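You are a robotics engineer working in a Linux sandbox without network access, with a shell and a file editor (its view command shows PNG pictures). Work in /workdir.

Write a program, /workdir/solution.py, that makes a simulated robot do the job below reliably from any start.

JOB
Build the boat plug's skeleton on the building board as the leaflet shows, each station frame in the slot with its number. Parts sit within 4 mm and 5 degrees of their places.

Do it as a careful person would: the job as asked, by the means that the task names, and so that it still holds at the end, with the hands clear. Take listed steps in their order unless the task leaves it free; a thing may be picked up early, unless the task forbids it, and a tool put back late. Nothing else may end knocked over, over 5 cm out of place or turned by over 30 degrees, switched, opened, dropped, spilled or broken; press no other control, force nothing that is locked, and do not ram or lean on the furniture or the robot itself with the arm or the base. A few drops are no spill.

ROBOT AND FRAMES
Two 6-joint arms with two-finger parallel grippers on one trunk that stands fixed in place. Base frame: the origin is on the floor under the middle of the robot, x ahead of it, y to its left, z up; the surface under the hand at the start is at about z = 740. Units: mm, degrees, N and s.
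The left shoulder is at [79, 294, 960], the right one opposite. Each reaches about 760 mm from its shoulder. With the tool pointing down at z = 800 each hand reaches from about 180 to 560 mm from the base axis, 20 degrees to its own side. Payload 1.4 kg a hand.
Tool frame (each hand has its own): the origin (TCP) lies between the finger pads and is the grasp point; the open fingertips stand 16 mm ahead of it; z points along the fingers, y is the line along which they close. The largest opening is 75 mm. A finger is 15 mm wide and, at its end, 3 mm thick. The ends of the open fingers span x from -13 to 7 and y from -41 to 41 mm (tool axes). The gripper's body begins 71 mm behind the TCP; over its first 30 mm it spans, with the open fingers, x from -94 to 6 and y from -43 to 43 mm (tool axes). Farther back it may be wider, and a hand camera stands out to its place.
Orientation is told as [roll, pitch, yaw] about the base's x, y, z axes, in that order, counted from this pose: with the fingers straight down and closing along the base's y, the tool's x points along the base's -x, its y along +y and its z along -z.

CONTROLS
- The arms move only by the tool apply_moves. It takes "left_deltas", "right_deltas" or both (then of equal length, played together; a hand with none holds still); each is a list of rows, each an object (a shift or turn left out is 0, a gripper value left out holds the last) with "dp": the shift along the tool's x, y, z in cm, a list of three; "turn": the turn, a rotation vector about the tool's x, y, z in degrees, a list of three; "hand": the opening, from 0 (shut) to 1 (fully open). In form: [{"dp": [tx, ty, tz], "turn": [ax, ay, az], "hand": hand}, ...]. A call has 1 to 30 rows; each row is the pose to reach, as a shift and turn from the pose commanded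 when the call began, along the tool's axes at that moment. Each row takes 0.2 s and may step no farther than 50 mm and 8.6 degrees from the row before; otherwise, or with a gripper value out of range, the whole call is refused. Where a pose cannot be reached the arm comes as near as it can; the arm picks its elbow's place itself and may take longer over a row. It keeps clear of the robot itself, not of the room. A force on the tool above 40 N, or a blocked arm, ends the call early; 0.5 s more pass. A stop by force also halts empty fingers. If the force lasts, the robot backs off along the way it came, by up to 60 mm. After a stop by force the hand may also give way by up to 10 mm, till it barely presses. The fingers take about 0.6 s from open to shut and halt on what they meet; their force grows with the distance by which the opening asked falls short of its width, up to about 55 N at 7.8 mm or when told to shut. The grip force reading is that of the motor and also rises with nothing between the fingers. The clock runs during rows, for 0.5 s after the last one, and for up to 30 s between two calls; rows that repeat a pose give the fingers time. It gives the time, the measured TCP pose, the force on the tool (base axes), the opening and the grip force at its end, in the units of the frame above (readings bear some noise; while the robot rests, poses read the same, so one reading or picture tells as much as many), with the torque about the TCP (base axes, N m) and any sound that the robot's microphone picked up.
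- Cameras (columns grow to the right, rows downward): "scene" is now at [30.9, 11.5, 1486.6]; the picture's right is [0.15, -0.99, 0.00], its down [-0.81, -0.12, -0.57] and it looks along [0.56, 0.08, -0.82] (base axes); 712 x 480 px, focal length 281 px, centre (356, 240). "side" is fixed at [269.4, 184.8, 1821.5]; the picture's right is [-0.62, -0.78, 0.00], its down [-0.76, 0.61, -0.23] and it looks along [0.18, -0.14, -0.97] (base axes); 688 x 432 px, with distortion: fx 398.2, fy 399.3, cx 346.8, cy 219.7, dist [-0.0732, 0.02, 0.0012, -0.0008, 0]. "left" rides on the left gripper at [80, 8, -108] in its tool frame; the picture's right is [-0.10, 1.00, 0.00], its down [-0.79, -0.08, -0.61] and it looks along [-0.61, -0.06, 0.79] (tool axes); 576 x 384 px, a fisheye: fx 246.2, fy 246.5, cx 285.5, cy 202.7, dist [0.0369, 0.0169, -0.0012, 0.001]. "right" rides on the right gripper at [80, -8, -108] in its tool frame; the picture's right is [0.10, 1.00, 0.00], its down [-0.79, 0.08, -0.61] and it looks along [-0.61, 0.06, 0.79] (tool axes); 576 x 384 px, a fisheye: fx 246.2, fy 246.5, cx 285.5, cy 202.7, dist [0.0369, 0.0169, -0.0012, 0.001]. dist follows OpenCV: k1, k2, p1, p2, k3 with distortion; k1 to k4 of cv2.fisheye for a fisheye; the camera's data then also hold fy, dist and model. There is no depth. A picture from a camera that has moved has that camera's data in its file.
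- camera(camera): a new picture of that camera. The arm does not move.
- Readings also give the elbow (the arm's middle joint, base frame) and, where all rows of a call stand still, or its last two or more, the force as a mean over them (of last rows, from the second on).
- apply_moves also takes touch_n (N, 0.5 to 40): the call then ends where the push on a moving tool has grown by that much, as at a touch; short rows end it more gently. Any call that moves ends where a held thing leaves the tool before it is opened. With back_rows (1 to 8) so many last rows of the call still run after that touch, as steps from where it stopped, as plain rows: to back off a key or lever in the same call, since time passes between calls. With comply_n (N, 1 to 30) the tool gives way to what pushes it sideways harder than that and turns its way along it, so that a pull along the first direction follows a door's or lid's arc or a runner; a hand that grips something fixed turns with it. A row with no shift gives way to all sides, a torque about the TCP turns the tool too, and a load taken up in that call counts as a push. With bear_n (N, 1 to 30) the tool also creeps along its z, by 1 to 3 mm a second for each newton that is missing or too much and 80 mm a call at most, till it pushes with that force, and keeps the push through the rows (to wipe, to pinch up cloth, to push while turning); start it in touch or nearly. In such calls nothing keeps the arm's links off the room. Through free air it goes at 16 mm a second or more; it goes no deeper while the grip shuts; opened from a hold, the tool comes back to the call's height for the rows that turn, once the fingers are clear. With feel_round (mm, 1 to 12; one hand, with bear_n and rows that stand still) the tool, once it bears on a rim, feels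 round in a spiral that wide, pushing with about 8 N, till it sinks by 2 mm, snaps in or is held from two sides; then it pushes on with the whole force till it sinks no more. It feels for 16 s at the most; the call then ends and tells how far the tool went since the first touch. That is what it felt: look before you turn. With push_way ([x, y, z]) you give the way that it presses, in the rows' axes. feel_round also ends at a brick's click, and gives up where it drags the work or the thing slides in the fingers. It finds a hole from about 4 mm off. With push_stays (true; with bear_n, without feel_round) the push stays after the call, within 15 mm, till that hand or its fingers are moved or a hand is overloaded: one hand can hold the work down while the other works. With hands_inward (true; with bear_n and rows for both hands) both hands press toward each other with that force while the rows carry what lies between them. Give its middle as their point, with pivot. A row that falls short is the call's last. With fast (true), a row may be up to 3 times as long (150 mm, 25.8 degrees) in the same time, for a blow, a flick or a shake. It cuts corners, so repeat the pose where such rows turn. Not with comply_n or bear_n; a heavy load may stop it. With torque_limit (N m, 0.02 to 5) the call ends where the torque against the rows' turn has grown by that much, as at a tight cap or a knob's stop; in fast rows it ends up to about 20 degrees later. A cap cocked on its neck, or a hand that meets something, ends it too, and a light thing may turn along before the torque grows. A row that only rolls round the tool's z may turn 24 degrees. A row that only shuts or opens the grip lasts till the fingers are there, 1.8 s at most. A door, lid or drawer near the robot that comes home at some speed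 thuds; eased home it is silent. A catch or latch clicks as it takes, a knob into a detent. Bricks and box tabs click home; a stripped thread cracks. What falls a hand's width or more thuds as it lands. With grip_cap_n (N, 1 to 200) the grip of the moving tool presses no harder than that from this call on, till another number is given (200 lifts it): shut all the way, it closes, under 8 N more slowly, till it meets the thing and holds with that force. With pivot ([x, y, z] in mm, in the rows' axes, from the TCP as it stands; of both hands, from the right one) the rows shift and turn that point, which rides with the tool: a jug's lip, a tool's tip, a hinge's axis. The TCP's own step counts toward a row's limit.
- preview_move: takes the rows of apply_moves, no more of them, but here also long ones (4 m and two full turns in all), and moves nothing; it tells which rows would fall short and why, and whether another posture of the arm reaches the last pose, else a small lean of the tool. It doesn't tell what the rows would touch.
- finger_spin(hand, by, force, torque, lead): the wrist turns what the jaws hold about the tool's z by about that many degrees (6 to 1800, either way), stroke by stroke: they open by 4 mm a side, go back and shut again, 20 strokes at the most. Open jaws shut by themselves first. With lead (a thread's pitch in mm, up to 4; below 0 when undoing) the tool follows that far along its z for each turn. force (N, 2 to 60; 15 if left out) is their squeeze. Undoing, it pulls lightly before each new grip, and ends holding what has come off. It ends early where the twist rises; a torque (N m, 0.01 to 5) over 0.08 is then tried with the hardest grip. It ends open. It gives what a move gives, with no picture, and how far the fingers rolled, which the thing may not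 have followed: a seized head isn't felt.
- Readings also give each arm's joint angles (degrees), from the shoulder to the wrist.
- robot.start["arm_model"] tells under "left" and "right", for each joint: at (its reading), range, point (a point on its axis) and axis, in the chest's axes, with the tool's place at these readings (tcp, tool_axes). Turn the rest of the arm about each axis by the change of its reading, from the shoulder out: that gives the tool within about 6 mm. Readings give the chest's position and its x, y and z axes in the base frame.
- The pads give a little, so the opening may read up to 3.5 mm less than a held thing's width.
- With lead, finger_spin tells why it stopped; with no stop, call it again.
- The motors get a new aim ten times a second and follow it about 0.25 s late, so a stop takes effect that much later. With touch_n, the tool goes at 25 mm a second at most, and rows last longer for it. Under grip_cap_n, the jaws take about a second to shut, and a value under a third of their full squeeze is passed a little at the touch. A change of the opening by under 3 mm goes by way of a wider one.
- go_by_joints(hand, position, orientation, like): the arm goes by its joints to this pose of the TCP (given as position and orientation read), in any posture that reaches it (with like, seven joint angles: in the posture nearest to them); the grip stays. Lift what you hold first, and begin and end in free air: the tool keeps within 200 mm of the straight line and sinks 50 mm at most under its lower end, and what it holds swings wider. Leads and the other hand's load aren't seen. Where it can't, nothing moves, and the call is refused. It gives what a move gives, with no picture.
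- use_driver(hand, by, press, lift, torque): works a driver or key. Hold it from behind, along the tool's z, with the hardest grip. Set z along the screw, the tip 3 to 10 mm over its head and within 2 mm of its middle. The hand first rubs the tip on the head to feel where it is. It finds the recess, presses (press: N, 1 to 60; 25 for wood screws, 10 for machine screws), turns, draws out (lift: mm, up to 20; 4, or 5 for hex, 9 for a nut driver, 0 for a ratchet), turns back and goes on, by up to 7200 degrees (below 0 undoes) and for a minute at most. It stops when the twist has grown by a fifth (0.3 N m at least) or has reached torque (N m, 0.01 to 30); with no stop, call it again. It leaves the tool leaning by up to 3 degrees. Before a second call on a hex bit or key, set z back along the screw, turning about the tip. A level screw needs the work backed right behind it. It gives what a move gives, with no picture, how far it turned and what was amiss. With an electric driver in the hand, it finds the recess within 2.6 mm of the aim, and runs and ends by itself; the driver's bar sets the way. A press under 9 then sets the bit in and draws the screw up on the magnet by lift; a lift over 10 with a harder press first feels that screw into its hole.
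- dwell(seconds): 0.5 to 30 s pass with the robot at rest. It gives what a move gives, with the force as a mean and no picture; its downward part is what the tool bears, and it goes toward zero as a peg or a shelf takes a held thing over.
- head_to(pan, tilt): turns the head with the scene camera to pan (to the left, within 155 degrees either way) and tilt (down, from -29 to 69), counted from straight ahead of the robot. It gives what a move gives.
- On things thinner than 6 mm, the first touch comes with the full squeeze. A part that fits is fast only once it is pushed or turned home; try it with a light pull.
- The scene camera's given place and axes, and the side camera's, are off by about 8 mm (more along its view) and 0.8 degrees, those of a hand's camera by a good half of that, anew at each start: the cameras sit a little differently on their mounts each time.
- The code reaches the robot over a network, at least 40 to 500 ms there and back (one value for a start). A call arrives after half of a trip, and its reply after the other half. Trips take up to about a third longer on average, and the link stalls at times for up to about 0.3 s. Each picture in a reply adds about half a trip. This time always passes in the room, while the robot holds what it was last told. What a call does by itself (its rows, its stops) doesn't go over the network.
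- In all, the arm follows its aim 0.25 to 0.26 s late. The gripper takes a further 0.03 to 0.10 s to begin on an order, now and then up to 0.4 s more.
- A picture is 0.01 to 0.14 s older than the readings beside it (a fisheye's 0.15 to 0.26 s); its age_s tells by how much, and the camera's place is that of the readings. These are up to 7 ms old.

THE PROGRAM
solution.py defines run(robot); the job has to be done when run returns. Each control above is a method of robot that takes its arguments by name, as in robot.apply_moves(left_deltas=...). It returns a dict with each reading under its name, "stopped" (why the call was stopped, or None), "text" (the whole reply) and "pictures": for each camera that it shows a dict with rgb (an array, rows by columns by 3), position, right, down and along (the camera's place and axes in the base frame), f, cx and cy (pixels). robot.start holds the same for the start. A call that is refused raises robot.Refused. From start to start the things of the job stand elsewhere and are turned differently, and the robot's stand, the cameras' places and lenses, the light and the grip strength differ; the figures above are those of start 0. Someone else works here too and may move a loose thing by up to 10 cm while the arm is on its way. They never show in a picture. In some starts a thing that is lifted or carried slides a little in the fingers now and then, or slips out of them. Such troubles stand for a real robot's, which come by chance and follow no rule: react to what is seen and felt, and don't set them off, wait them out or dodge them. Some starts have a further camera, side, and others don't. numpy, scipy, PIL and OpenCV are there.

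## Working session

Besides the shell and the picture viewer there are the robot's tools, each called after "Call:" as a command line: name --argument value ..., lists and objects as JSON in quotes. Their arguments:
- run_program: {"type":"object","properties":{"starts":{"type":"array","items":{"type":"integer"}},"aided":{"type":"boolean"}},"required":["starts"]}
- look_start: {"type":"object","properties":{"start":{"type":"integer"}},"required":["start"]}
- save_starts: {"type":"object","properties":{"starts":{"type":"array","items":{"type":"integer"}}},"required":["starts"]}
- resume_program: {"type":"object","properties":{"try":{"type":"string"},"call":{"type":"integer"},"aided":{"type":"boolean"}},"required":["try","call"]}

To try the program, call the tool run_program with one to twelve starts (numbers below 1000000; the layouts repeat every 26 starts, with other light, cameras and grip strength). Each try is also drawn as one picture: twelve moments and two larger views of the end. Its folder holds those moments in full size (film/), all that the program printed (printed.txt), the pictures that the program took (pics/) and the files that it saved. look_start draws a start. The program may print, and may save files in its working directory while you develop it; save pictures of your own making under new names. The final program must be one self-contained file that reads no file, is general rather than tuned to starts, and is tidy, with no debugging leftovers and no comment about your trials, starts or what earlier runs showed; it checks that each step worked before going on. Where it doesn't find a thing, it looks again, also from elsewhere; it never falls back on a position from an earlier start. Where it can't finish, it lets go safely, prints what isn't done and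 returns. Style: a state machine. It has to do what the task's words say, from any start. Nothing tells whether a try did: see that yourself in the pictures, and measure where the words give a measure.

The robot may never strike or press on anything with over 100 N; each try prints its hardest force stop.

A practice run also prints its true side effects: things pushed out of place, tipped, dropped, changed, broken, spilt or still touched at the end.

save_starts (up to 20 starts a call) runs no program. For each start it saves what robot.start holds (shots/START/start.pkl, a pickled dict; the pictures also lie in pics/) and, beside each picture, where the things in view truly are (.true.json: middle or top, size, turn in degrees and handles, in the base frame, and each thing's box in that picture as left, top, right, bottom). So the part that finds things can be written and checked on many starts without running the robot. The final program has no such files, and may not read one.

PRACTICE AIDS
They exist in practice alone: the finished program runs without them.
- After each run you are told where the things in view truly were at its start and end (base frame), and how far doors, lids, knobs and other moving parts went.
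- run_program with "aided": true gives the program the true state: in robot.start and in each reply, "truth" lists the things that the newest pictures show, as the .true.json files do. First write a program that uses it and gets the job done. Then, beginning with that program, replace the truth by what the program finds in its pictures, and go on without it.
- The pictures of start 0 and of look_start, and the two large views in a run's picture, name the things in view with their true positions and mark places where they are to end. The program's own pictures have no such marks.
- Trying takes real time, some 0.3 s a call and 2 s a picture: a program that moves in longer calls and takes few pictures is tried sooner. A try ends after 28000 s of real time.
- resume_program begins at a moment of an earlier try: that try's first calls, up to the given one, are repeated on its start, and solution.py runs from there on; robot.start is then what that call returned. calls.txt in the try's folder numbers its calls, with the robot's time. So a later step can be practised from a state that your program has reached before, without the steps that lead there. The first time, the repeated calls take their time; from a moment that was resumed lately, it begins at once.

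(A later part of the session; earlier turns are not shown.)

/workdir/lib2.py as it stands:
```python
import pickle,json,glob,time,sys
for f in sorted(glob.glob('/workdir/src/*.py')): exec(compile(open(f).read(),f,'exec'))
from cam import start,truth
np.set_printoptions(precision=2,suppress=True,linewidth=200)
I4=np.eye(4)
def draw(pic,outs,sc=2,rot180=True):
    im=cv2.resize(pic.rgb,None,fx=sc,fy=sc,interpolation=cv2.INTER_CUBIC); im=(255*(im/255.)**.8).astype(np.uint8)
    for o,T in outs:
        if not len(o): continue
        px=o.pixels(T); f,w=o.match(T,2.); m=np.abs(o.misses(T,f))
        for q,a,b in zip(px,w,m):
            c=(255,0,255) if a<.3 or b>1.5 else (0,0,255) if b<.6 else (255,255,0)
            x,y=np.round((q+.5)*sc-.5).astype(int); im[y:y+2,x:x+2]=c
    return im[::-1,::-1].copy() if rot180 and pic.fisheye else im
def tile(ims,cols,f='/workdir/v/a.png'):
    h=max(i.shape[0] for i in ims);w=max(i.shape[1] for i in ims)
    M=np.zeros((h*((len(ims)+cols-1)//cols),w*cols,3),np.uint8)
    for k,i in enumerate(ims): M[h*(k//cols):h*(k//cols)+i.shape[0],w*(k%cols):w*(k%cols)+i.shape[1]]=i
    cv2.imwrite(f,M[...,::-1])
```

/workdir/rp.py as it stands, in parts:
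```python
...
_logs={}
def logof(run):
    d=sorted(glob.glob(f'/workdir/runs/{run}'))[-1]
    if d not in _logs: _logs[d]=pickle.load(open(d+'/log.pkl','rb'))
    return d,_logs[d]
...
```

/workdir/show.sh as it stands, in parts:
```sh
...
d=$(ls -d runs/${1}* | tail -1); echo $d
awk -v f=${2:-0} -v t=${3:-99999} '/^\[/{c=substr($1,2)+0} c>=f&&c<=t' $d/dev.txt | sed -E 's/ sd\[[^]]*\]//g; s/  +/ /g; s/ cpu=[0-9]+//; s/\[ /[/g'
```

Call:
run_program --starts '[20,21,22,23,24,25,2,4,6,8,11,12]' --aided true

```text
start 20: the program ran to its end; ended at 1460 s after 747 calls; force stops 0; side effects: none; picture: runs/024_start20/film.png
truly, at the start (base frame, mm): first station frame middle [490.0, -295.0, 782.0], turned -90.0 degrees; second station frame middle [490.0, 345.0, 786.0], turned -90.0 degrees; third station frame middle [490.0, -345.0, 789.0], turned -90.0 degrees; fourth station frame middle [490.0, 445.0, 789.0], turned -90.0 degrees; fifth station frame middle [490.0, -245.0, 788.0], turned -90.0 degrees; sixth station frame middle [490.0, 395.0, 784.0], turned -90.0 degrees; stern block middle [315.0, 367.0, 773.0], turned 113.0 degrees; bow block middle [346.0, -168.0, 773.0], turned 82.0 degrees; curved stringer middle [319.0, 50.0, 747.0], turned -90.0 degrees; curved stringer middle [254.0, 74.0, 747.0], turned -90.0 degrees; keel fin middle [285.0, -263.0, 767.0], turned -122.0 degrees; rudder middle [578.0, 537.0, 761.0], turned -115.0 degrees; keel batten middle [378.0, 82.0, 760.0], turned -94.0 degrees
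truly, at the end (base frame, mm): first station frame middle [490.0, 185.0, 791.0], turned -90.0 degrees; second station frame middle [490.0, 132.0, 795.0], turned -90.0 degrees; third station frame middle [490.0, 77.0, 798.0], turned -90.0 degrees; fourth station frame middle [490.0, 23.0, 798.0], turned -90.0 degrees; fifth station frame middle [490.0, -31.0, 797.0], turned -90.0 degrees; sixth station frame middle [490.0, -85.0, 793.0], turned -90.0 degrees; stern block middle [490.0, 233.0, 791.0], turned -90.0 degrees; bow block middle [490.0, -143.0, 792.0], turned -90.0 degrees; curved stringer middle [448.0, 50.0, 806.0], turned 93.0 degrees; curved stringer middle [532.0, 48.0, 806.0], turned -93.0 degrees; keel fin middle [285.0, -263.0, 767.0], turned -122.0 degrees; rudder middle [692.0, 216.0, 748.0], turned 76.0 degrees; keel batten middle [490.0, 50.0, 831.0], turned -90.0 degrees
[46] DROPS [np.str_('rudder'), np.str_('stern block'), np.str_('fin')]
[85] Setback: DROPPED stern block left the tool.
[481] Setback: the keel batten does not go in.
[489] Setback: stopped in row 1 (right hand): the held thing left the tool.
[604] Setback: DROPPED rudder left the tool.
[632] Setback: the rudder is not to be seen.
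[660] Setback: the rudder is not to be seen.
[687] Setback: the rudder is not to be seen.
[715] Setback: the rudder is not to be seen.
[742] Setback: the rudder is not to be seen.
[747] Not in place: rudder, fin.
[747] calls 747 pics 261 real 2029

start 21: the program ran to its end; ended at 1829 s after 859 calls; force stops 0; side effects: none; picture: runs/024_start21/film.png
truly, at the start (base frame, mm): first station frame middle [540.0, -345.0, 782.0], turned -90.0 degrees; second station frame middle [540.0, 295.0, 786.0], turned -90.0 degrees; third station frame middle [540.0, -395.0, 789.0], turned -90.0 degrees; fourth station frame middle [540.0, 395.0, 789.0], turned -90.0 degrees; fifth station frame middle [540.0, -295.0, 788.0], turned -90.0 degrees; sixth station frame middle [540.0, 345.0, 784.0], turned -90.0 degrees; stern block middle [396.0, 257.0, 773.0], turned 32.0 degrees; bow block middle [351.0, -235.0, 773.0], turned -31.0 degrees; curved stringer middle [384.0, -1.0, 747.0], turned -91.0 degrees; curved stringer middle [320.0, -8.0, 747.0], turned -91.0 degrees; keel fin middle [418.0, -380.0, 767.0], turned -108.0 degrees; rudder middle [450.0, 457.0, 761.0], turned 121.0 degrees; keel batten middle [433.0, -6.0, 760.0], turned -89.0 degrees
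truly, at the end (base frame, mm): first station frame middle [540.0, 136.0, 791.0], turned -90.0 degrees; second station frame middle [540.0, 81.0, 795.0], turned -90.0 degrees; third station frame middle [540.0, 27.0, 798.0], turned -90.0 degrees; fourth station frame middle [540.0, -27.0, 798.0], turned -90.0 degrees; fifth station frame middle [540.0, -81.0, 797.0], turned 90.0 degrees; sixth station frame middle [540.0, -135.0, 793.0], turned -90.0 degrees; stern block middle [540.0, 184.0, 792.0], turned -90.0 degrees; bow block middle [540.0, -193.0, 791.0], turned -90.0 degrees; curved stringer middle [498.0, 1.0, 806.0], turned 93.0 degrees; curved stringer middle [583.0, -2.0, 806.0], turned -93.0 degrees; keel fin middle [308.0, -364.0, 776.0], turned -118.0 degrees; rudder middle [541.0, 147.0, 846.0], turned -90.0 degrees; keel batten middle [541.0, 4.0, 831.0], turned -90.0 degrees
[47] DROPS [np.str_('frame 5'), np.str_('keel batten'), np.str_('fin')]
[69] Setback: stopped in row 9 (left hand): the held thing left the tool.
[255] Setback: DROPPED frame 5 left the tool.
[482] Setback: DROPPED keel batten left the tool.
[635] Setback: DROPPED fin left the tool.
[708] Setback: the fin does not seem to sit right.
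[714] Setback: the fin is not to be made out.
[748] Setback: the fin is not to be made out.
[787] Setback: the fin is not to be made out.
[854] Setback: the fin is not where it was.
[859] Not in place: fin.
[859] calls 859 pics 281 real 2372

start 22: the program ran to its end; ended at 1604 s after 692 calls; force stops 0; side effects: none; picture: runs/024_start22/film.png
truly, at the start (base frame, mm): first station frame middle [540.0, -345.0, 782.0], turned -90.0 degrees; second station frame middle [540.0, 295.0, 786.0], turned -90.0 degrees; third station frame middle [540.0, -395.0, 789.0], turned -90.0 degrees; fourth station frame middle [540.0, 395.0, 789.0], turned -90.0 degrees; fifth station frame middle [540.0, -295.0, 788.0], turned -90.0 degrees; sixth station frame middle [540.0, 345.0, 784.0], turned -90.0 degrees; stern block middle [376.0, 464.0, 773.0], turned 82.0 degrees; bow block middle [347.0, -255.0, 773.0], turned -91.0 degrees; curved stringer middle [369.0, 0.0, 747.0], turned -90.0 degrees; curved stringer middle [311.0, 84.0, 747.0], turned -92.0 degrees; keel fin middle [432.0, -370.0, 767.0], turned -90.0 degrees; rudder middle [351.0, 344.0, 761.0], turned -66.0 degrees; keel batten middle [424.0, -63.0, 760.0], turned -93.0 degrees
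truly, at the end (base frame, mm): first station frame middle [540.0, 135.0, 791.0], turned -90.0 degrees; second station frame middle [540.0, 81.0, 795.0], turned -90.0 degrees; third station frame middle [540.0, 27.0, 798.0], turned -90.0 degrees; fourth station frame middle [540.0, -27.0, 798.0], turned -90.0 degrees; fifth station frame middle [540.0, -81.0, 797.0], turned -90.0 degrees; sixth station frame middle [540.0, -134.0, 793.0], turned -90.0 degrees; stern block middle [540.0, 183.0, 791.0], turned -90.0 degrees; bow block middle [540.0, -193.0, 791.0], turned -90.0 degrees; curved stringer middle [497.0, -1.0, 806.0], turned 93.0 degrees; curved stringer middle [582.0, -1.0, 806.0], turned -93.0 degrees; keel fin middle [432.0, -370.0, 767.0], turned -90.0 degrees; rudder middle [545.0, 183.0, 844.0], turned -90.0 degrees; keel batten middle [539.0, -1.0, 831.0], turned -90.0 degrees
[46] DROPS [np.str_('keel batten'), np.str_('rudder'), np.str_('bow block')]
[48] Setback: DROPPED bow block left the tool.
[433] Setback: DROPPED keel batten left the tool.
[550] Setback: DROPPED rudder left the tool.
[592] Setback: no grip reaches the rudder.
[611] Setback: no grip reaches the rudder.
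[630] Setback: no grip reaches the rudder.
[649] Setback: no grip reaches the rudder.
[668] Setback: no grip reaches the rudder.
[687] Setback: no grip reaches the rudder.
[692] Not in place: rudder, fin.
[692] calls 692 pics 213 real 1908

start 23: the program ran to its end; ended at 698 s after 308 calls; force stops 0; side effects: none; picture: runs/024_start23/film.png
truly, at the start (base frame, mm): first station frame middle [540.0, -395.0, 782.0], turned -90.0 degrees; second station frame middle [540.0, 245.0, 786.0], turned -90.0 degrees; third station frame middle [540.0, -445.0, 789.0], turned -90.0 degrees; fourth station frame middle [540.0, 345.0, 789.0], turned -90.0 degrees; fifth station frame middle [540.0, -345.0, 788.0], turned -90.0 degrees; sixth station frame middle [540.0, 295.0, 784.0], turned -90.0 degrees; stern block middle [315.0, 289.0, 773.0], turned 171.0 degrees; bow block middle [328.0, -482.0, 773.0], turned 6.0 degrees; curved stringer middle [376.0, -45.0, 747.0], turned -89.0 degrees; curved stringer middle [301.0, -49.0, 747.0], turned -89.0 degrees; keel fin middle [426.0, -384.0, 767.0], turned -80.0 degrees; rudder middle [329.0, 196.0, 761.0], turned 54.0 degrees; keel batten middle [427.0, -49.0, 760.0], turned -92.0 degrees
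truly, at the end (base frame, mm): first station frame middle [540.0, 85.0, 791.0], turned -90.0 degrees; second station frame middle [655.0, -22.0, 746.0], turned 2.0 degrees; third station frame middle [540.0, -445.0, 789.0], turned -90.0 degrees; fourth station frame middle [540.0, 345.0, 789.0], turned -90.0 degrees; fifth station frame middle [540.0, -345.0, 788.0], turned -90.0 degrees; sixth station frame middle [540.0, 295.0, 784.0], turned -90.0 degrees; stern block middle [540.0, 133.0, 791.0], turned -90.0 degrees; bow block middle [540.0, -243.0, 791.0], turned -90.0 degrees; curved stringer middle [376.0, -45.0, 747.0], turned -89.0 degrees; curved stringer middle [301.0, -49.0, 747.0], turned -89.0 degrees; keel fin middle [426.0, -384.0, 767.0], turned -80.0 degrees; rudder middle [329.0, 196.0, 761.0], turned 54.0 degrees; keel batten middle [427.0, -49.0, 760.0], turned -92.0 degrees
[48] DROPS [np.str_('frame 5'), np.str_('frame 2'), np.str_('frame 4')]
[138] Setback: DROPPED frame 2 left the tool.
[178] Setback: no grip reaches the frame 2.
[196] Setback: no grip reaches the frame 2.
[214] Setback: no grip reaches the frame 2.
[232] Setback: no grip reaches the frame 2.
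[250] Setback: no grip reaches the frame 2.
[268] Setback: no grip reaches the frame 2.
[286] Setback: no grip reaches the frame 2.
[304] Setback: no grip reaches the frame 2.
[308] Not in place: frame 2, frame 3, frame 4, frame 5, frame 6, stringer, stringer, keel batten, rudder, fin.
[308] calls 308 pics 95 real 877

start 24: the program ran to its end; ended at 828 s after 371 calls; force stops 0; side effects: none; picture: runs/024_start24/film.png
truly, at the start (base frame, mm): first station frame middle [490.0, -345.0, 782.0], turned -90.0 degrees; second station frame middle [490.0, 295.0, 786.0], turned -90.0 degrees; third station frame middle [490.0, -395.0, 789.0], turned -90.0 degrees; fourth station frame middle [490.0, 395.0, 789.0], turned -90.0 degrees; fifth station frame middle [490.0, -295.0, 788.0], turned -90.0 degrees; sixth station frame middle [490.0, 345.0, 784.0], turned -90.0 degrees; stern block middle [327.0, 295.0, 773.0], turned 165.0 degrees; bow block middle [272.0, -397.0, 773.0], turned -177.0 degrees; curved stringer middle [327.0, 7.0, 747.0], turned -92.0 degrees; curved stringer middle [266.0, -39.0, 747.0], turned -89.0 degrees; keel fin middle [331.0, -398.0, 767.0], turned -75.0 degrees; rudder middle [315.0, 204.0, 761.0], turned 11.0 degrees; keel batten middle [375.0, -273.0, 760.0], turned 90.0 degrees; leaflet middle [725.0, -104.0, 873.0], turned -100.0 degrees
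truly, at the end (base frame, mm): first station frame middle [490.0, 135.0, 791.0], turned -90.0 degrees; second station frame middle [490.0, 81.0, 795.0], turned -90.0 degrees; third station frame middle [555.0, -259.0, 792.0], turned -135.0 degrees; fourth station frame middle [490.0, 395.0, 789.0], turned -90.0 degrees; fifth station frame middle [490.0, -299.0, 788.0], turned -90.0 degrees; sixth station frame middle [489.0, 345.0, 784.0], turned -90.0 degrees; stern block middle [490.0, 183.0, 791.0], turned -90.0 degrees; bow block middle [490.0, -193.0, 791.0], turned -90.0 degrees; curved stringer middle [327.0, 7.0, 747.0], turned -92.0 degrees; curved stringer middle [266.0, -39.0, 747.0], turned -89.0 degrees; keel fin middle [331.0, -398.0, 767.0], turned -75.0 degrees; rudder middle [315.0, 204.0, 761.0], turned 11.0 degrees; keel batten middle [375.0, -273.0, 760.0], turned 90.0 degrees
[44] DROPS [np.str_('frame 3'), np.str_('frame 4'), np.str_('frame 2')]
[136] Setback: DROPPED frame 2 left the tool.
[218] Setback: DROPPED frame 3 left the tool.
[259] Setback: no grip reaches the frame 3.
[277] Setback: no grip reaches the frame 3.
[295] Setback: no grip reaches the frame 3.
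[313] Setback: no grip reaches the frame 3.
[331] Setback: no grip reaches the frame 3.
[349] Setback: no grip reaches the frame 3.
[367] Setback: no grip reaches the frame 3.
[371] Not in place: frame 3, frame 4, frame 5, frame 6, stringer, stringer, keel batten, rudder, fin.
[371] calls 371 pics 117 real 1134

start 25: the program ran to its end; ended at 732 s after 328 calls; force stops 0; side effects: none; picture: runs/024_start25/film.png
truly, at the start (base frame, mm): first station frame middle [540.0, -395.0, 782.0], turned -90.0 degrees; second station frame middle [540.0, 245.0, 786.0], turned -90.0 degrees; third station frame middle [540.0, -445.0, 789.0], turned -90.0 degrees; fourth station frame middle [540.0, 345.0, 789.0], turned -90.0 degrees; fifth station frame middle [540.0, -345.0, 788.0], turned -90.0 degrees; sixth station frame middle [540.0, 295.0, 784.0], turned -90.0 degrees; stern block middle [340.0, 245.0, 773.0], turned 35.0 degrees; bow block middle [393.0, -271.0, 773.0], turned -117.0 degrees; curved stringer middle [376.0, -20.0, 747.0], turned -89.0 degrees; curved stringer middle [312.0, -22.0, 747.0], turned -92.0 degrees; keel fin middle [349.0, -441.0, 767.0], turned -103.0 degrees; rudder middle [520.0, 409.0, 761.0], turned -113.0 degrees; keel batten middle [429.0, 10.0, 760.0], turned -91.0 degrees
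truly, at the end (base frame, mm): first station frame middle [540.0, 85.0, 791.0], turned -90.0 degrees; second station frame middle [540.0, 31.0, 795.0], turned -90.0 degrees; third station frame middle [632.0, -310.0, 757.0], turned 153.0 degrees; fourth station frame middle [540.0, 345.0, 789.0], turned -90.0 degrees; fifth station frame middle [539.0, -345.0, 788.0], turned -91.0 degrees; sixth station frame middle [540.0, 295.0, 784.0], turned -90.0 degrees; stern block middle [540.0, 133.0, 791.0], turned -90.0 degrees; bow block middle [540.0, -243.0, 791.0], turned -90.0 degrees; curved stringer middle [376.0, -20.0, 747.0], turned -89.0 degrees; curved stringer middle [312.0, -22.0, 747.0], turned -92.0 degrees; keel fin middle [349.0, -441.0, 767.0], turned -103.0 degrees; rudder middle [520.0, 409.0, 761.0], turned -113.0 degrees; keel batten middle [429.0, 10.0, 760.0], turned -91.0 degrees
[49] DROPS [np.str_('rudder'), np.str_('frame 3'), np.str_('stringer')]
[164] Setback: DROPPED frame 3 left the tool.
[205] Setback: no grip reaches the frame 3.
[222] Setback: no grip reaches the frame 3.
[239] Setback: no grip reaches the frame 3.
[256] Setback: no grip reaches the frame 3.
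[273] Setback: no grip reaches the frame 3.
[290] Setback: no grip reaches the frame 3.
[307] Setback: no grip reaches the frame 3.
[324] Setback: no grip reaches the frame 3.
[328] Not in place: frame 3, frame 4, frame 5, frame 6, stringer, stringer, keel batten, rudder, fin.
[328] calls 328 pics 103 real 980

start 2: the program ran to its end; ended at 601 s after 253 calls; force stops 0; side effects: none; picture: runs/024_start2/film.png
truly, at the start (base frame, mm): first station frame middle [490.0, -345.0, 782.0], turned -90.0 degrees; second station frame middle [490.0, 295.0, 786.0], turned -90.0 degrees; third station frame middle [490.0, -395.0, 789.0], turned -90.0 degrees; fourth station frame middle [490.0, 395.0, 789.0], turned -90.0 degrees; fifth station frame middle [490.0, -295.0, 788.0], turned -90.0 degrees; sixth station frame middle [490.0, 345.0, 784.0], turned -90.0 degrees; stern block middle [305.0, 279.0, 773.0], turned 151.0 degrees; bow block middle [301.0, -269.0, 773.0], turned -177.0 degrees; curved stringer middle [319.0, 0.0, 747.0], turned -90.0 degrees; curved stringer middle [254.0, 15.0, 747.0], turned -89.0 degrees; keel fin middle [334.0, -384.0, 767.0], turned -62.0 degrees; rudder middle [382.0, 421.0, 761.0], turned -120.0 degrees; keel batten middle [385.0, 7.0, 760.0], turned 91.0 degrees
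truly, at the end (base frame, mm): first station frame middle [623.0, -293.0, 746.0], turned 68.0 degrees; second station frame middle [490.0, 295.0, 786.0], turned -90.0 degrees; third station frame middle [490.0, -395.0, 789.0], turned -90.0 degrees; fourth station frame middle [490.0, 395.0, 789.0], turned -90.0 degrees; fifth station frame middle [490.0, -295.0, 788.0], turned -90.0 degrees; sixth station frame middle [490.0, 345.0, 784.0], turned -90.0 degrees; stern block middle [490.0, 183.0, 791.0], turned -90.0 degrees; bow block middle [490.0, -193.0, 791.0], turned -89.0 degrees; curved stringer middle [319.0, 0.0, 747.0], turned -90.0 degrees; curved stringer middle [254.0, 15.0, 747.0], turned -89.0 degrees; keel fin middle [334.0, -384.0, 767.0], turned -62.0 degrees; rudder middle [382.0, 421.0, 761.0], turned -120.0 degrees; keel batten middle [385.0, 7.0, 760.0], turned 91.0 degrees
[45] DROPS [np.str_('frame 4'), np.str_('frame 1'), np.str_('fin')]
[96] Setback: DROPPED frame 1 left the tool.
[137] Setback: no grip reaches the frame 1.
[153] Setback: no grip reaches the frame 1.
[169] Setback: no grip reaches the frame 1.
[185] Setback: no grip reaches the frame 1.
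[201] Setback: no grip reaches the frame 1.
[217] Setback: no grip reaches the frame 1.
[233] Setback: no grip reaches the frame 1.
[249] Setback: no grip reaches the frame 1.
[253] Not in place: frame 1, frame 2, frame 3, frame 4, frame 5, frame 6, stringer, stringer, keel batten, rudder, fin.
[253] calls 253 pics 84 real 779

start 4: the program ran to its end; ended at 447 s after 212 calls; force stops 0; side effects: none; picture: runs/024_start4/film.png
truly, at the start (base frame, mm): first station frame middle [490.0, -345.0, 782.0], turned -90.0 degrees; second station frame middle [490.0, 295.0, 786.0], turned -90.0 degrees; third station frame middle [490.0, -395.0, 789.0], turned -90.0 degrees; fourth station frame middle [490.0, 395.0, 789.0], turned -90.0 degrees; fifth station frame middle [490.0, -295.0, 788.0], turned -90.0 degrees; sixth station frame middle [490.0, 345.0, 784.0], turned -90.0 degrees; stern block middle [259.0, 303.0, 773.0], turned -155.0 degrees; bow block middle [345.0, -510.0, 773.0], turned -108.0 degrees; curved stringer middle [332.0, 139.0, 747.0], turned -90.0 degrees; curved stringer middle [257.0, 63.0, 747.0], turned -93.0 degrees; keel fin middle [318.0, -254.0, 767.0], turned -51.0 degrees; rudder middle [344.0, 338.0, 761.0], turned 16.0 degrees; keel batten middle [390.0, 10.0, 760.0], turned -93.0 degrees
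truly, at the end (base frame, mm): first station frame middle [490.0, -345.0, 782.0], turned -90.0 degrees; second station frame middle [490.0, 295.0, 786.0], turned -90.0 degrees; third station frame middle [490.0, -395.0, 789.0], turned -90.0 degrees; fourth station frame middle [490.0, 395.0, 789.0], turned -90.0 degrees; fifth station frame middle [490.0, -296.0, 788.0], turned -90.0 degrees; sixth station frame middle [490.0, 345.0, 784.0], turned -90.0 degrees; stern block middle [259.0, 303.0, 773.0], turned -155.0 degrees; bow block middle [490.0, -262.0, 785.0], turned -91.0 degrees; curved stringer middle [332.0, 139.0, 747.0], turned -90.0 degrees; curved stringer middle [257.0, 63.0, 747.0], turned -93.0 degrees; keel fin middle [318.0, -254.0, 767.0], turned -51.0 degrees; rudder middle [344.0, 338.0, 761.0], turned 16.0 degrees; keel batten middle [390.0, 10.0, 760.0], turned -93.0 degrees
[44] DROPS [np.str_('rudder'), np.str_('bow block'), np.str_('stringer')]
[47] Setback: DROPPED bow block left the tool.
[88] Setback: no grip reaches the bow block.
[105] Setback: no grip reaches the bow block.
[122] Setback: no grip reaches the bow block.
[139] Setback: no grip reaches the bow block.
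[156] Setback: no grip reaches the bow block.
[173] Setback: no grip reaches the bow block.
[190] Setback: no grip reaches the bow block.
[207] Setback: no grip reaches the bow block.
[212] Not in place: bow block, stern block, frame 1, frame 2, frame 3, frame 4, frame 5, frame 6, stringer, stringer, keel batten, rudder, fin.
[212] calls 212 pics 62 real 574

start 6: the program ran to its end; ended at 795 s after 365 calls; force stops 0; side effects: none; picture: runs/024_start6/film.png
truly, at the start (base frame, mm): first station frame middle [490.0, -295.0, 782.0], turned -90.0 degrees; second station frame middle [490.0, 345.0, 786.0], turned -90.0 degrees; third station frame middle [490.0, -345.0, 789.0], turned -90.0 degrees; fourth station frame middle [490.0, 445.0, 789.0], turned -90.0 degrees; fifth station frame middle [490.0, -245.0, 788.0], turned -90.0 degrees; sixth station frame middle [490.0, 395.0, 784.0], turned -90.0 degrees; stern block middle [325.0, 505.0, 773.0], turned 150.0 degrees; bow block middle [313.0, -174.0, 773.0], turned -85.0 degrees; curved stringer middle [319.0, 50.0, 747.0], turned -90.0 degrees; curved stringer middle [256.0, 98.0, 747.0], turned -90.0 degrees; keel fin middle [342.0, -305.0, 767.0], turned -66.0 degrees; rudder middle [263.0, 368.0, 761.0], turned -8.0 degrees; keel batten middle [371.0, 98.0, 760.0], turned 95.0 degrees
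truly, at the end (base frame, mm): first station frame middle [490.0, 185.0, 791.0], turned -90.0 degrees; second station frame middle [490.0, 131.0, 795.0], turned -90.0 degrees; third station frame middle [490.0, 77.0, 798.0], turned -90.0 degrees; fourth station frame middle [556.0, 328.0, 764.0], turned 0.0 degrees; fifth station frame middle [490.0, -245.0, 788.0], turned -90.0 degrees; sixth station frame middle [490.0, 395.0, 784.0], turned -90.0 degrees; stern block middle [490.0, 233.0, 791.0], turned -90.0 degrees; bow block middle [490.0, -143.0, 791.0], turned -90.0 degrees; curved stringer middle [319.0, 50.0, 747.0], turned -90.0 degrees; curved stringer middle [256.0, 98.0, 747.0], turned -90.0 degrees; keel fin middle [342.0, -305.0, 767.0], turned -66.0 degrees; rudder middle [263.0, 368.0, 761.0], turned -8.0 degrees; keel batten middle [371.0, 98.0, 760.0], turned 95.0 degrees
[47] DROPS [np.str_('rudder'), np.str_('frame 6'), np.str_('frame 4')]
[202] Setback: DROPPED frame 4 left the tool.
[242] Setback: no grip reaches the frame 4.
[259] Setback: no grip reaches the frame 4.
[276] Setback: no grip reaches the frame 4.
[293] Setback: no grip reaches the frame 4.
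[310] Setback: no grip reaches the frame 4.
[327] Setback: no grip reaches the frame 4.
[344] Setback: no grip reaches the frame 4.
[361] Setback: no grip reaches the frame 4.
[365] Not in place: frame 4, frame 5, frame 6, stringer, stringer, keel batten, rudder, fin.
[365] calls 365 pics 113 real 1086

start 8: the program ran to its end; ended at 723 s after 344 calls; force stops 0; side effects: none; picture: runs/024_start8/film.png
truly, at the start (base frame, mm): first station frame middle [490.0, -345.0, 782.0], turned -90.0 degrees; second station frame middle [490.0, 295.0, 786.0], turned -90.0 degrees; third station frame middle [490.0, -395.0, 789.0], turned -90.0 degrees; fourth station frame middle [490.0, 395.0, 789.0], turned -90.0 degrees; fifth station frame middle [490.0, -295.0, 788.0], turned -90.0 degrees; sixth station frame middle [490.0, 345.0, 784.0], turned -90.0 degrees; stern block middle [337.0, 224.0, 773.0], turned -77.0 degrees; bow block middle [321.0, -243.0, 773.0], turned -108.0 degrees; curved stringer middle [319.0, 0.0, 747.0], turned -90.0 degrees; curved stringer middle [259.0, -16.0, 747.0], turned -90.0 degrees; keel fin middle [339.0, -360.0, 767.0], turned -86.0 degrees; rudder middle [294.0, 388.0, 761.0], turned 39.0 degrees; keel batten middle [368.0, 4.0, 760.0], turned -87.0 degrees; leaflet middle [742.0, 136.0, 873.0], turned -73.0 degrees
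truly, at the end (base frame, mm): first station frame middle [490.0, 135.0, 791.0], turned -90.0 degrees; second station frame middle [582.0, 79.0, 767.0], turned 169.0 degrees; third station frame middle [490.0, -395.0, 789.0], turned -90.0 degrees; fourth station frame middle [490.0, 395.0, 789.0], turned -90.0 degrees; fifth station frame middle [491.0, -295.0, 788.0], turned -89.0 degrees; sixth station frame middle [490.0, 345.0, 784.0], turned -90.0 degrees; stern block middle [490.0, 183.0, 791.0], turned -90.0 degrees; bow block middle [490.0, -193.0, 791.0], turned -90.0 degrees; curved stringer middle [319.0, 0.0, 747.0], turned -90.0 degrees; curved stringer middle [259.0, -16.0, 747.0], turned -90.0 degrees; keel fin middle [339.0, -360.0, 767.0], turned -86.0 degrees; rudder middle [294.0, 388.0, 761.0], turned 39.0 degrees; keel batten middle [368.0, 4.0, 760.0], turned -87.0 degrees
[47] DROPS [np.str_('frame 2'), np.str_('rudder'), np.str_('frame 5')]
[48] Setback: stopped in row 8 (right hand): the held thing left the tool.
[197] Setback: DROPPED frame 2 left the tool.
[238] Setback: no grip reaches the frame 2.
[255] Setback: no grip reaches the frame 2.
[272] Setback: no grip reaches the frame 2.
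[289] Setback: no grip reaches the frame 2.
[306] Setback: no grip reaches the frame 2.
[323] Setback: no grip reaches the frame 2.
[340] Setback: no grip reaches the frame 2.
[344] Not in place: frame 2, frame 3, frame 4, frame 5, frame 6, stringer, stringer, keel batten, rudder, fin.
[344] calls 344 pics 109 real 988

start 11: the program ran to its end; ended at 1258 s after 552 calls; force stops 0; side effects: none; picture: runs/024_start11/film.png
truly, at the start (base frame, mm): first station frame middle [490.0, -395.0, 782.0], turned -90.0 degrees; second station frame middle [490.0, 245.0, 786.0], turned -90.0 degrees; third station frame middle [490.0, -445.0, 789.0], turned -90.0 degrees; fourth station frame middle [490.0, 345.0, 789.0], turned -90.0 degrees; fifth station frame middle [490.0, -345.0, 788.0], turned -90.0 degrees; sixth station frame middle [490.0, 295.0, 784.0], turned -90.0 degrees; stern block middle [303.0, 314.0, 773.0], turned 38.0 degrees; bow block middle [293.0, -326.0, 773.0], turned -98.0 degrees; curved stringer middle [319.0, -50.0, 747.0], turned -90.0 degrees; curved stringer middle [272.0, -36.0, 747.0], turned -90.0 degrees; keel fin middle [364.0, -331.0, 767.0], turned -82.0 degrees; rudder middle [368.0, 197.0, 761.0], turned 107.0 degrees; keel batten middle [378.0, -7.0, 760.0], turned 86.0 degrees
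truly, at the end (base frame, mm): first station frame middle [490.0, 85.0, 791.0], turned -90.0 degrees; second station frame middle [490.0, 31.0, 795.0], turned -90.0 degrees; third station frame middle [490.0, -23.0, 798.0], turned -90.0 degrees; fourth station frame middle [490.0, -77.0, 798.0], turned -90.0 degrees; fifth station frame middle [490.0, -131.0, 797.0], turned -90.0 degrees; sixth station frame middle [490.0, -185.0, 793.0], turned -90.0 degrees; stern block middle [490.0, 133.0, 791.0], turned -90.0 degrees; bow block middle [490.0, -243.0, 791.0], turned -91.0 degrees; curved stringer middle [534.0, -50.0, 806.0], turned -93.0 degrees; curved stringer middle [394.0, -2.0, 756.0], turned -93.0 degrees; keel fin middle [364.0, -331.0, 767.0], turned -82.0 degrees; rudder middle [368.0, 197.0, 761.0], turned 107.0 degrees; keel batten middle [373.0, -7.0, 760.0], turned 87.0 degrees
[47] DROPS [np.str_('frame 2'), np.str_('stringer'), np.str_('frame 1')]
[106] Setback: DROPPED frame 1 left the tool.
[182] Setback: DROPPED frame 2 left the tool.
[382] Setback: DROPPED stringer left the tool.
[457] Setback: no grip reaches the stringer.
[471] Setback: no grip reaches the stringer.
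[490] Setback: no grip reaches the stringer.
[509] Setback: no grip reaches the stringer.
[528] Setback: no grip reaches the stringer.
[547] Setback: no grip reaches the stringer.
[552] Not in place: stringer, keel batten, rudder, fin.
[552] calls 552 pics 174 real 1569

start 12: the program ran to its end; ended at 596 s after 259 calls; force stops 0; side effects: none; picture: runs/024_start12/film.png
truly, at the start (base frame, mm): first station frame middle [540.0, -395.0, 782.0], turned -90.0 degrees; second station frame middle [540.0, 245.0, 786.0], turned -90.0 degrees; third station frame middle [540.0, -445.0, 789.0], turned -90.0 degrees; fourth station frame middle [540.0, 345.0, 789.0], turned -90.0 degrees; fifth station frame middle [540.0, -345.0, 788.0], turned -90.0 degrees; sixth station frame middle [540.0, 295.0, 784.0], turned -90.0 degrees; stern block middle [397.0, 316.0, 773.0], turned -19.0 degrees; bow block middle [390.0, -530.0, 773.0], turned -68.0 degrees; curved stringer middle [369.0, -50.0, 747.0], turned -90.0 degrees; curved stringer middle [307.0, -66.0, 747.0], turned -91.0 degrees; keel fin middle [346.0, -403.0, 767.0], turned -99.0 degrees; rudder middle [421.0, 188.0, 761.0], turned -6.0 degrees; keel batten middle [434.0, -32.0, 760.0], turned -93.0 degrees
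truly, at the end (base frame, mm): first station frame middle [706.0, -309.0, 746.0], turned -62.0 degrees; second station frame middle [540.0, 245.0, 786.0], turned -90.0 degrees; third station frame middle [540.0, -445.0, 789.0], turned -90.0 degrees; fourth station frame middle [540.0, 345.0, 789.0], turned -90.0 degrees; fifth station frame middle [540.0, -345.0, 788.0], turned -90.0 degrees; sixth station frame middle [540.0, 295.0, 784.0], turned -90.0 degrees; stern block middle [540.0, 133.0, 791.0], turned -90.0 degrees; bow block middle [540.0, -243.0, 791.0], turned -90.0 degrees; curved stringer middle [369.0, -50.0, 747.0], turned -90.0 degrees; curved stringer middle [307.0, -66.0, 747.0], turned -91.0 degrees; keel fin middle [346.0, -403.0, 767.0], turned -99.0 degrees; rudder middle [421.0, 188.0, 761.0], turned -6.0 degrees; keel batten middle [434.0, -32.0, 760.0], turned -93.0 degrees
[48] DROPS [np.str_('rudder'), np.str_('stringer'), np.str_('frame 1')]
[95] Setback: DROPPED frame 1 left the tool.
[136] Setback: no grip reaches the frame 1.
[153] Setback: no grip reaches the frame 1.
[170] Setback: no grip reaches the frame 1.
[187] Setback: no grip reaches the frame 1.
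[204] Setback: no grip reaches the frame 1.
[221] Setback: no grip reaches the frame 1.
[238] Setback: no grip reaches the frame 1.
[255] Setback: no grip reaches the frame 1.
[259] Not in place: frame 1, frame 2, frame 3, frame 4, frame 5, frame 6, stringer, stringer, keel batten, rudder, fin.
[259] calls 259 pics 84 real 822
```

```bash
cd /workdir; cat > h10.py <<'E'
exec(open('rp.py').read())
ims=[]
for run in sys.argv[1:]:
    d,(log,snaps)=logof(run); _logs.clear()
    ks=list(snaps); ex=[n for n,k in enumerate(ks) if k[1]=='examine']
    if not ex: continue
    c0,c1=ks[ex[-1]][0],ks[ex[-1]+1][0]
    es=[e for e in log if c0<e['call']<=c1]
    for e in es[1:2]+es[-1:]:
        im=cv2.imread(f"{d}/p{e['call']:04d}.png")[::-1,::-1,::-1][60:,70:-70].copy()
        cv2.putText(im,f"{run[4:]} {e['call']}",(5,20),0,.7,(255,255,0),2); ims.append(im)
tile(ims,4)
E
python3 h10.py 024_start4 024_start24 024_start22 024_start11 024_start21 024_start6 024_start8 024_start25; for s in 20 21 22 23 24 25 2 4 6 8 11 12; do echo "== $s"; grep -a "PINPOINT\|DROPPED\|STOPPED\|PASS\|replan" runs/024_start$s/dev.txt | sed -E 's/array//g; s/ +/ /g; s/best \[[^]]*\]//' | cut -c1-190 | head -9 | awk '/PINPOINT/{n++; if(n>1&&last~/PINPOINT/) next} {print; last=$0}'; done
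```

```text
== 20
Setback: DROPPED stern block left the tool.
 PINPOINT stern block 17 144  (([327.49, 365.31, 773.63]), ([0., 0., 1.]), 'TRUTH stern bl est-true [ 0.6 -0.5 0.6] tilt 0 0.2 yaw -0.2')
 replan right 19.8 RELAY [267 16 761][ 1 -13 90]
 STOPPED stopped in row 1 (right hand): the held thing left the tool
 PINPOINT keel batten 17 144  (([339.94, 113.6 , 745.82]), ([ 1., -0., -0.]), 'TRUTH keel bat est-true [ 0.5 -0.1 -0.2] tilt 90 90.3 yaw 0.2')
 plan keel batten right 51.4 PASS [501 85 903][-37 -11 20] [349 59 758][ 0 0 93] [352 34 896][53 -3 14]
 replan left 4.2 final [497 149 831][ 0 -10 90]
Setback: DROPPED rudder left the tool.
== 21
 STOPPED stopped in row 9 (left hand): the held thing left the tool
 PINPOINT stern block 17 144  (([378.48, 275.15, 773.74]), ([0., 0., 1.]), 'TRUTH stern bl est-true [-0.3 -0.1 0.7] tilt 0 0.2 yaw -0.3')
Setback: DROPPED frame 5 left the tool.
 PINPOINT frame 5 17 144  (([ 688.14, -439.5 , 775.8 ]), ([ 0. , -0.01, 1. ]), 'TRUTH fifth st est-true [-1. 0.7 -3.2] tilt 0 0.8 yaw -0.5')
Setback: DROPPED keel batten left the tool.
 PINPOINT keel batten 17 144  (([441.03, 3.13, 760.3 ]), ([ 0.01, -0. , 1. ]), 'TRUTH keel bat est-true [-0.3 -0.2 0.3] tilt 0 0.4 yaw 0.4')
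Setback: DROPPED fin left the tool.
 PINPOINT fin 17 48  (([ 426.94, -376.39, 768.65]), ([ 0.01, -0. , 1. ]), 'TRUTH keel fin est-true [-0.1 0.3 1.6] tilt 0 0.5 yaw 0.1')
== 22
Setback: DROPPED bow block left the tool.
 PINPOINT bow block 17 144  (([ 384.2 , -260.67, 773.97]), ([ 0., -0., 1.]), 'TRUTH bow bloc est-true [-0.6 -0. 1. ] tilt 0 0.1 yaw 0.7')
Setback: DROPPED keel batten left the tool.
 PINPOINT keel batten 17 144  (([582.94, -18.87, 843.34]), ([-1. , 0. , -0.08]), 'TRUTH keel bat est-true [ 0.8 -0.9 -0.7] tilt 94 94.7 yaw -0.1')
 plan keel batten right 60.0 PASS [310 110 850][-38 -41 -39] [576 -78 855][ -5 30 -94] [388 -37 896][ 58 0 -32]
 replan left 6.7 final [560 103 830][ 0 -30 -90]
Setback: DROPPED rudder left the tool.
 PINPOINT rudder 17 96  (([565.39, 174.2 , 842.97]), ([-0.05, -0.16, 0.99]), 'TRUTH rudder est-true [ 0.9 0.2 -1. ] tilt 10 9.8 yaw -0.5')
== 23
Setback: DROPPED frame 2 left the tool.
 PINPOINT frame 2 17 48  (([666.91, -34.62, 745.85]), ([0. , 1. , 0.01]), 'TRUTH second s est-true [-0.5 0.7 -0.1] tilt 90 89.7 yaw -2.4')
== 24
Setback: DROPPED frame 2 left the tool.
 PINPOINT frame 2 17 48  (([554.61, 307.67, 776.36]), ([-0., 0., 1.]), 'TRUTH second s est-true [ 0.4 0.1 -0.6] tilt 0 0.3 yaw -0.4')
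Setback: DROPPED frame 3 left the tool.
 PINPOINT frame 3 17 132  (([ 554.39, -241.28, 791.32]), ([-0.6 , 0.8 , 0.03]), 'TRUTH third st est-true [-0.6 0.2 -0.7] tilt 89 88.5 yaw 50.9')
== 25
Setback: DROPPED frame 3 left the tool.
 PINPOINT frame 3 17 96  (([ 637.87, -303.61, 757.09]), ([ 0.08, 0.97, -0.24]), 'TRUTH third st est-true [-0.8 -0.6 0.1] tilt 104 103.7 yaw 25.3')
== 2
Setback: DROPPED frame 1 left the tool.
 PINPOINT frame 1 17 96  (([ 620.54, -283.31, 745.9 ]), ([ 0., 1., -0.]), 'TRUTH first st est-true [ 0.2 0.1 -0.1] tilt 90 90.1 yaw -15.5')
== 4
Setback: DROPPED bow block left the tool.
 PINPOINT bow block 17 144  (([ 501.97, -246.26, 785.71]), ([-0.01, 0.25, 0.97]), 'TRUTH bow bloc est-true [ 0. -0.1 0.7] tilt 15 14.5 yaw 0.1')
== 6
Setback: DROPPED frame 4 left the tool.
 PINPOINT frame 4 17 120  (([571. , 322.48, 764.03]), ([-0.26, -0.97, -0.03]), 'TRUTH fourth s est-true [ 0.4 -1. 0. ] tilt 92 91.8 yaw -82.4')
== 8
 STOPPED stopped in row 8 (right hand): the held thing left the tool
 PINPOINT bow block 17 144  (([ 384.05, -284.46, 761.83]), ([-0.84, 0.53, -0.12]), 'TRUTH bow bloc est-true [0. 0.1 0.8] tilt 97 97.0 yaw 37.1')
 plan bow block left 60.5 PASS [264 4 972][ 51 -37 -17] [ 368 -256 777][ 58 9 179] [283 47 964][-64 48 16]
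 replan right 0.5 final [ 492 -202 804][0 0 1]
Setback: DROPPED frame 2 left the tool.
 PINPOINT frame 2 17 96  (([583.67, 71.93, 766.63]), ([ 0.29, -0.96, -0.02]), 'TRUTH second s est-true [ 0.2 0.4 -0.4] tilt 91 91.3 yaw 77.2')
== 11
Setback: DROPPED frame 1 left the tool.
 PINPOINT frame 1 17 60  (([ 484.04, -295.58, 773.42]), ([-0., 0., 1.]), 'TRUTH first st est-true [-0.5 -0.6 0.4] tilt 0 0.3 yaw -0.3')
Setback: DROPPED frame 2 left the tool.
 PINPOINT frame 2 17 36  (([559.49, 216.63, 776.42]), ([ 0., -0., 1.]), 'TRUTH second s est-true [ 0.4 -1. -0.6] tilt 0 0.1 yaw -0.2')
Setback: DROPPED stringer left the tool.
 PINPOINT stringer 17 144  (([399.59, 2.55, 756.16]), ([-0.52, 0.01, 0.86]), 'TRUTH curved s est-true [-0.4 0.2 0.2] tilt 31 31.0 yaw 0.4')
== 12
Setback: DROPPED frame 1 left the tool.
 PINPOINT frame 1 17 144  (([ 698.84, -331.83, 745.29]), ([-0., 1., -0.]), 'TRUTH first st est-true [-0.6 -0.3 -0.7] tilt 90 90.3 yaw -86.5')
```

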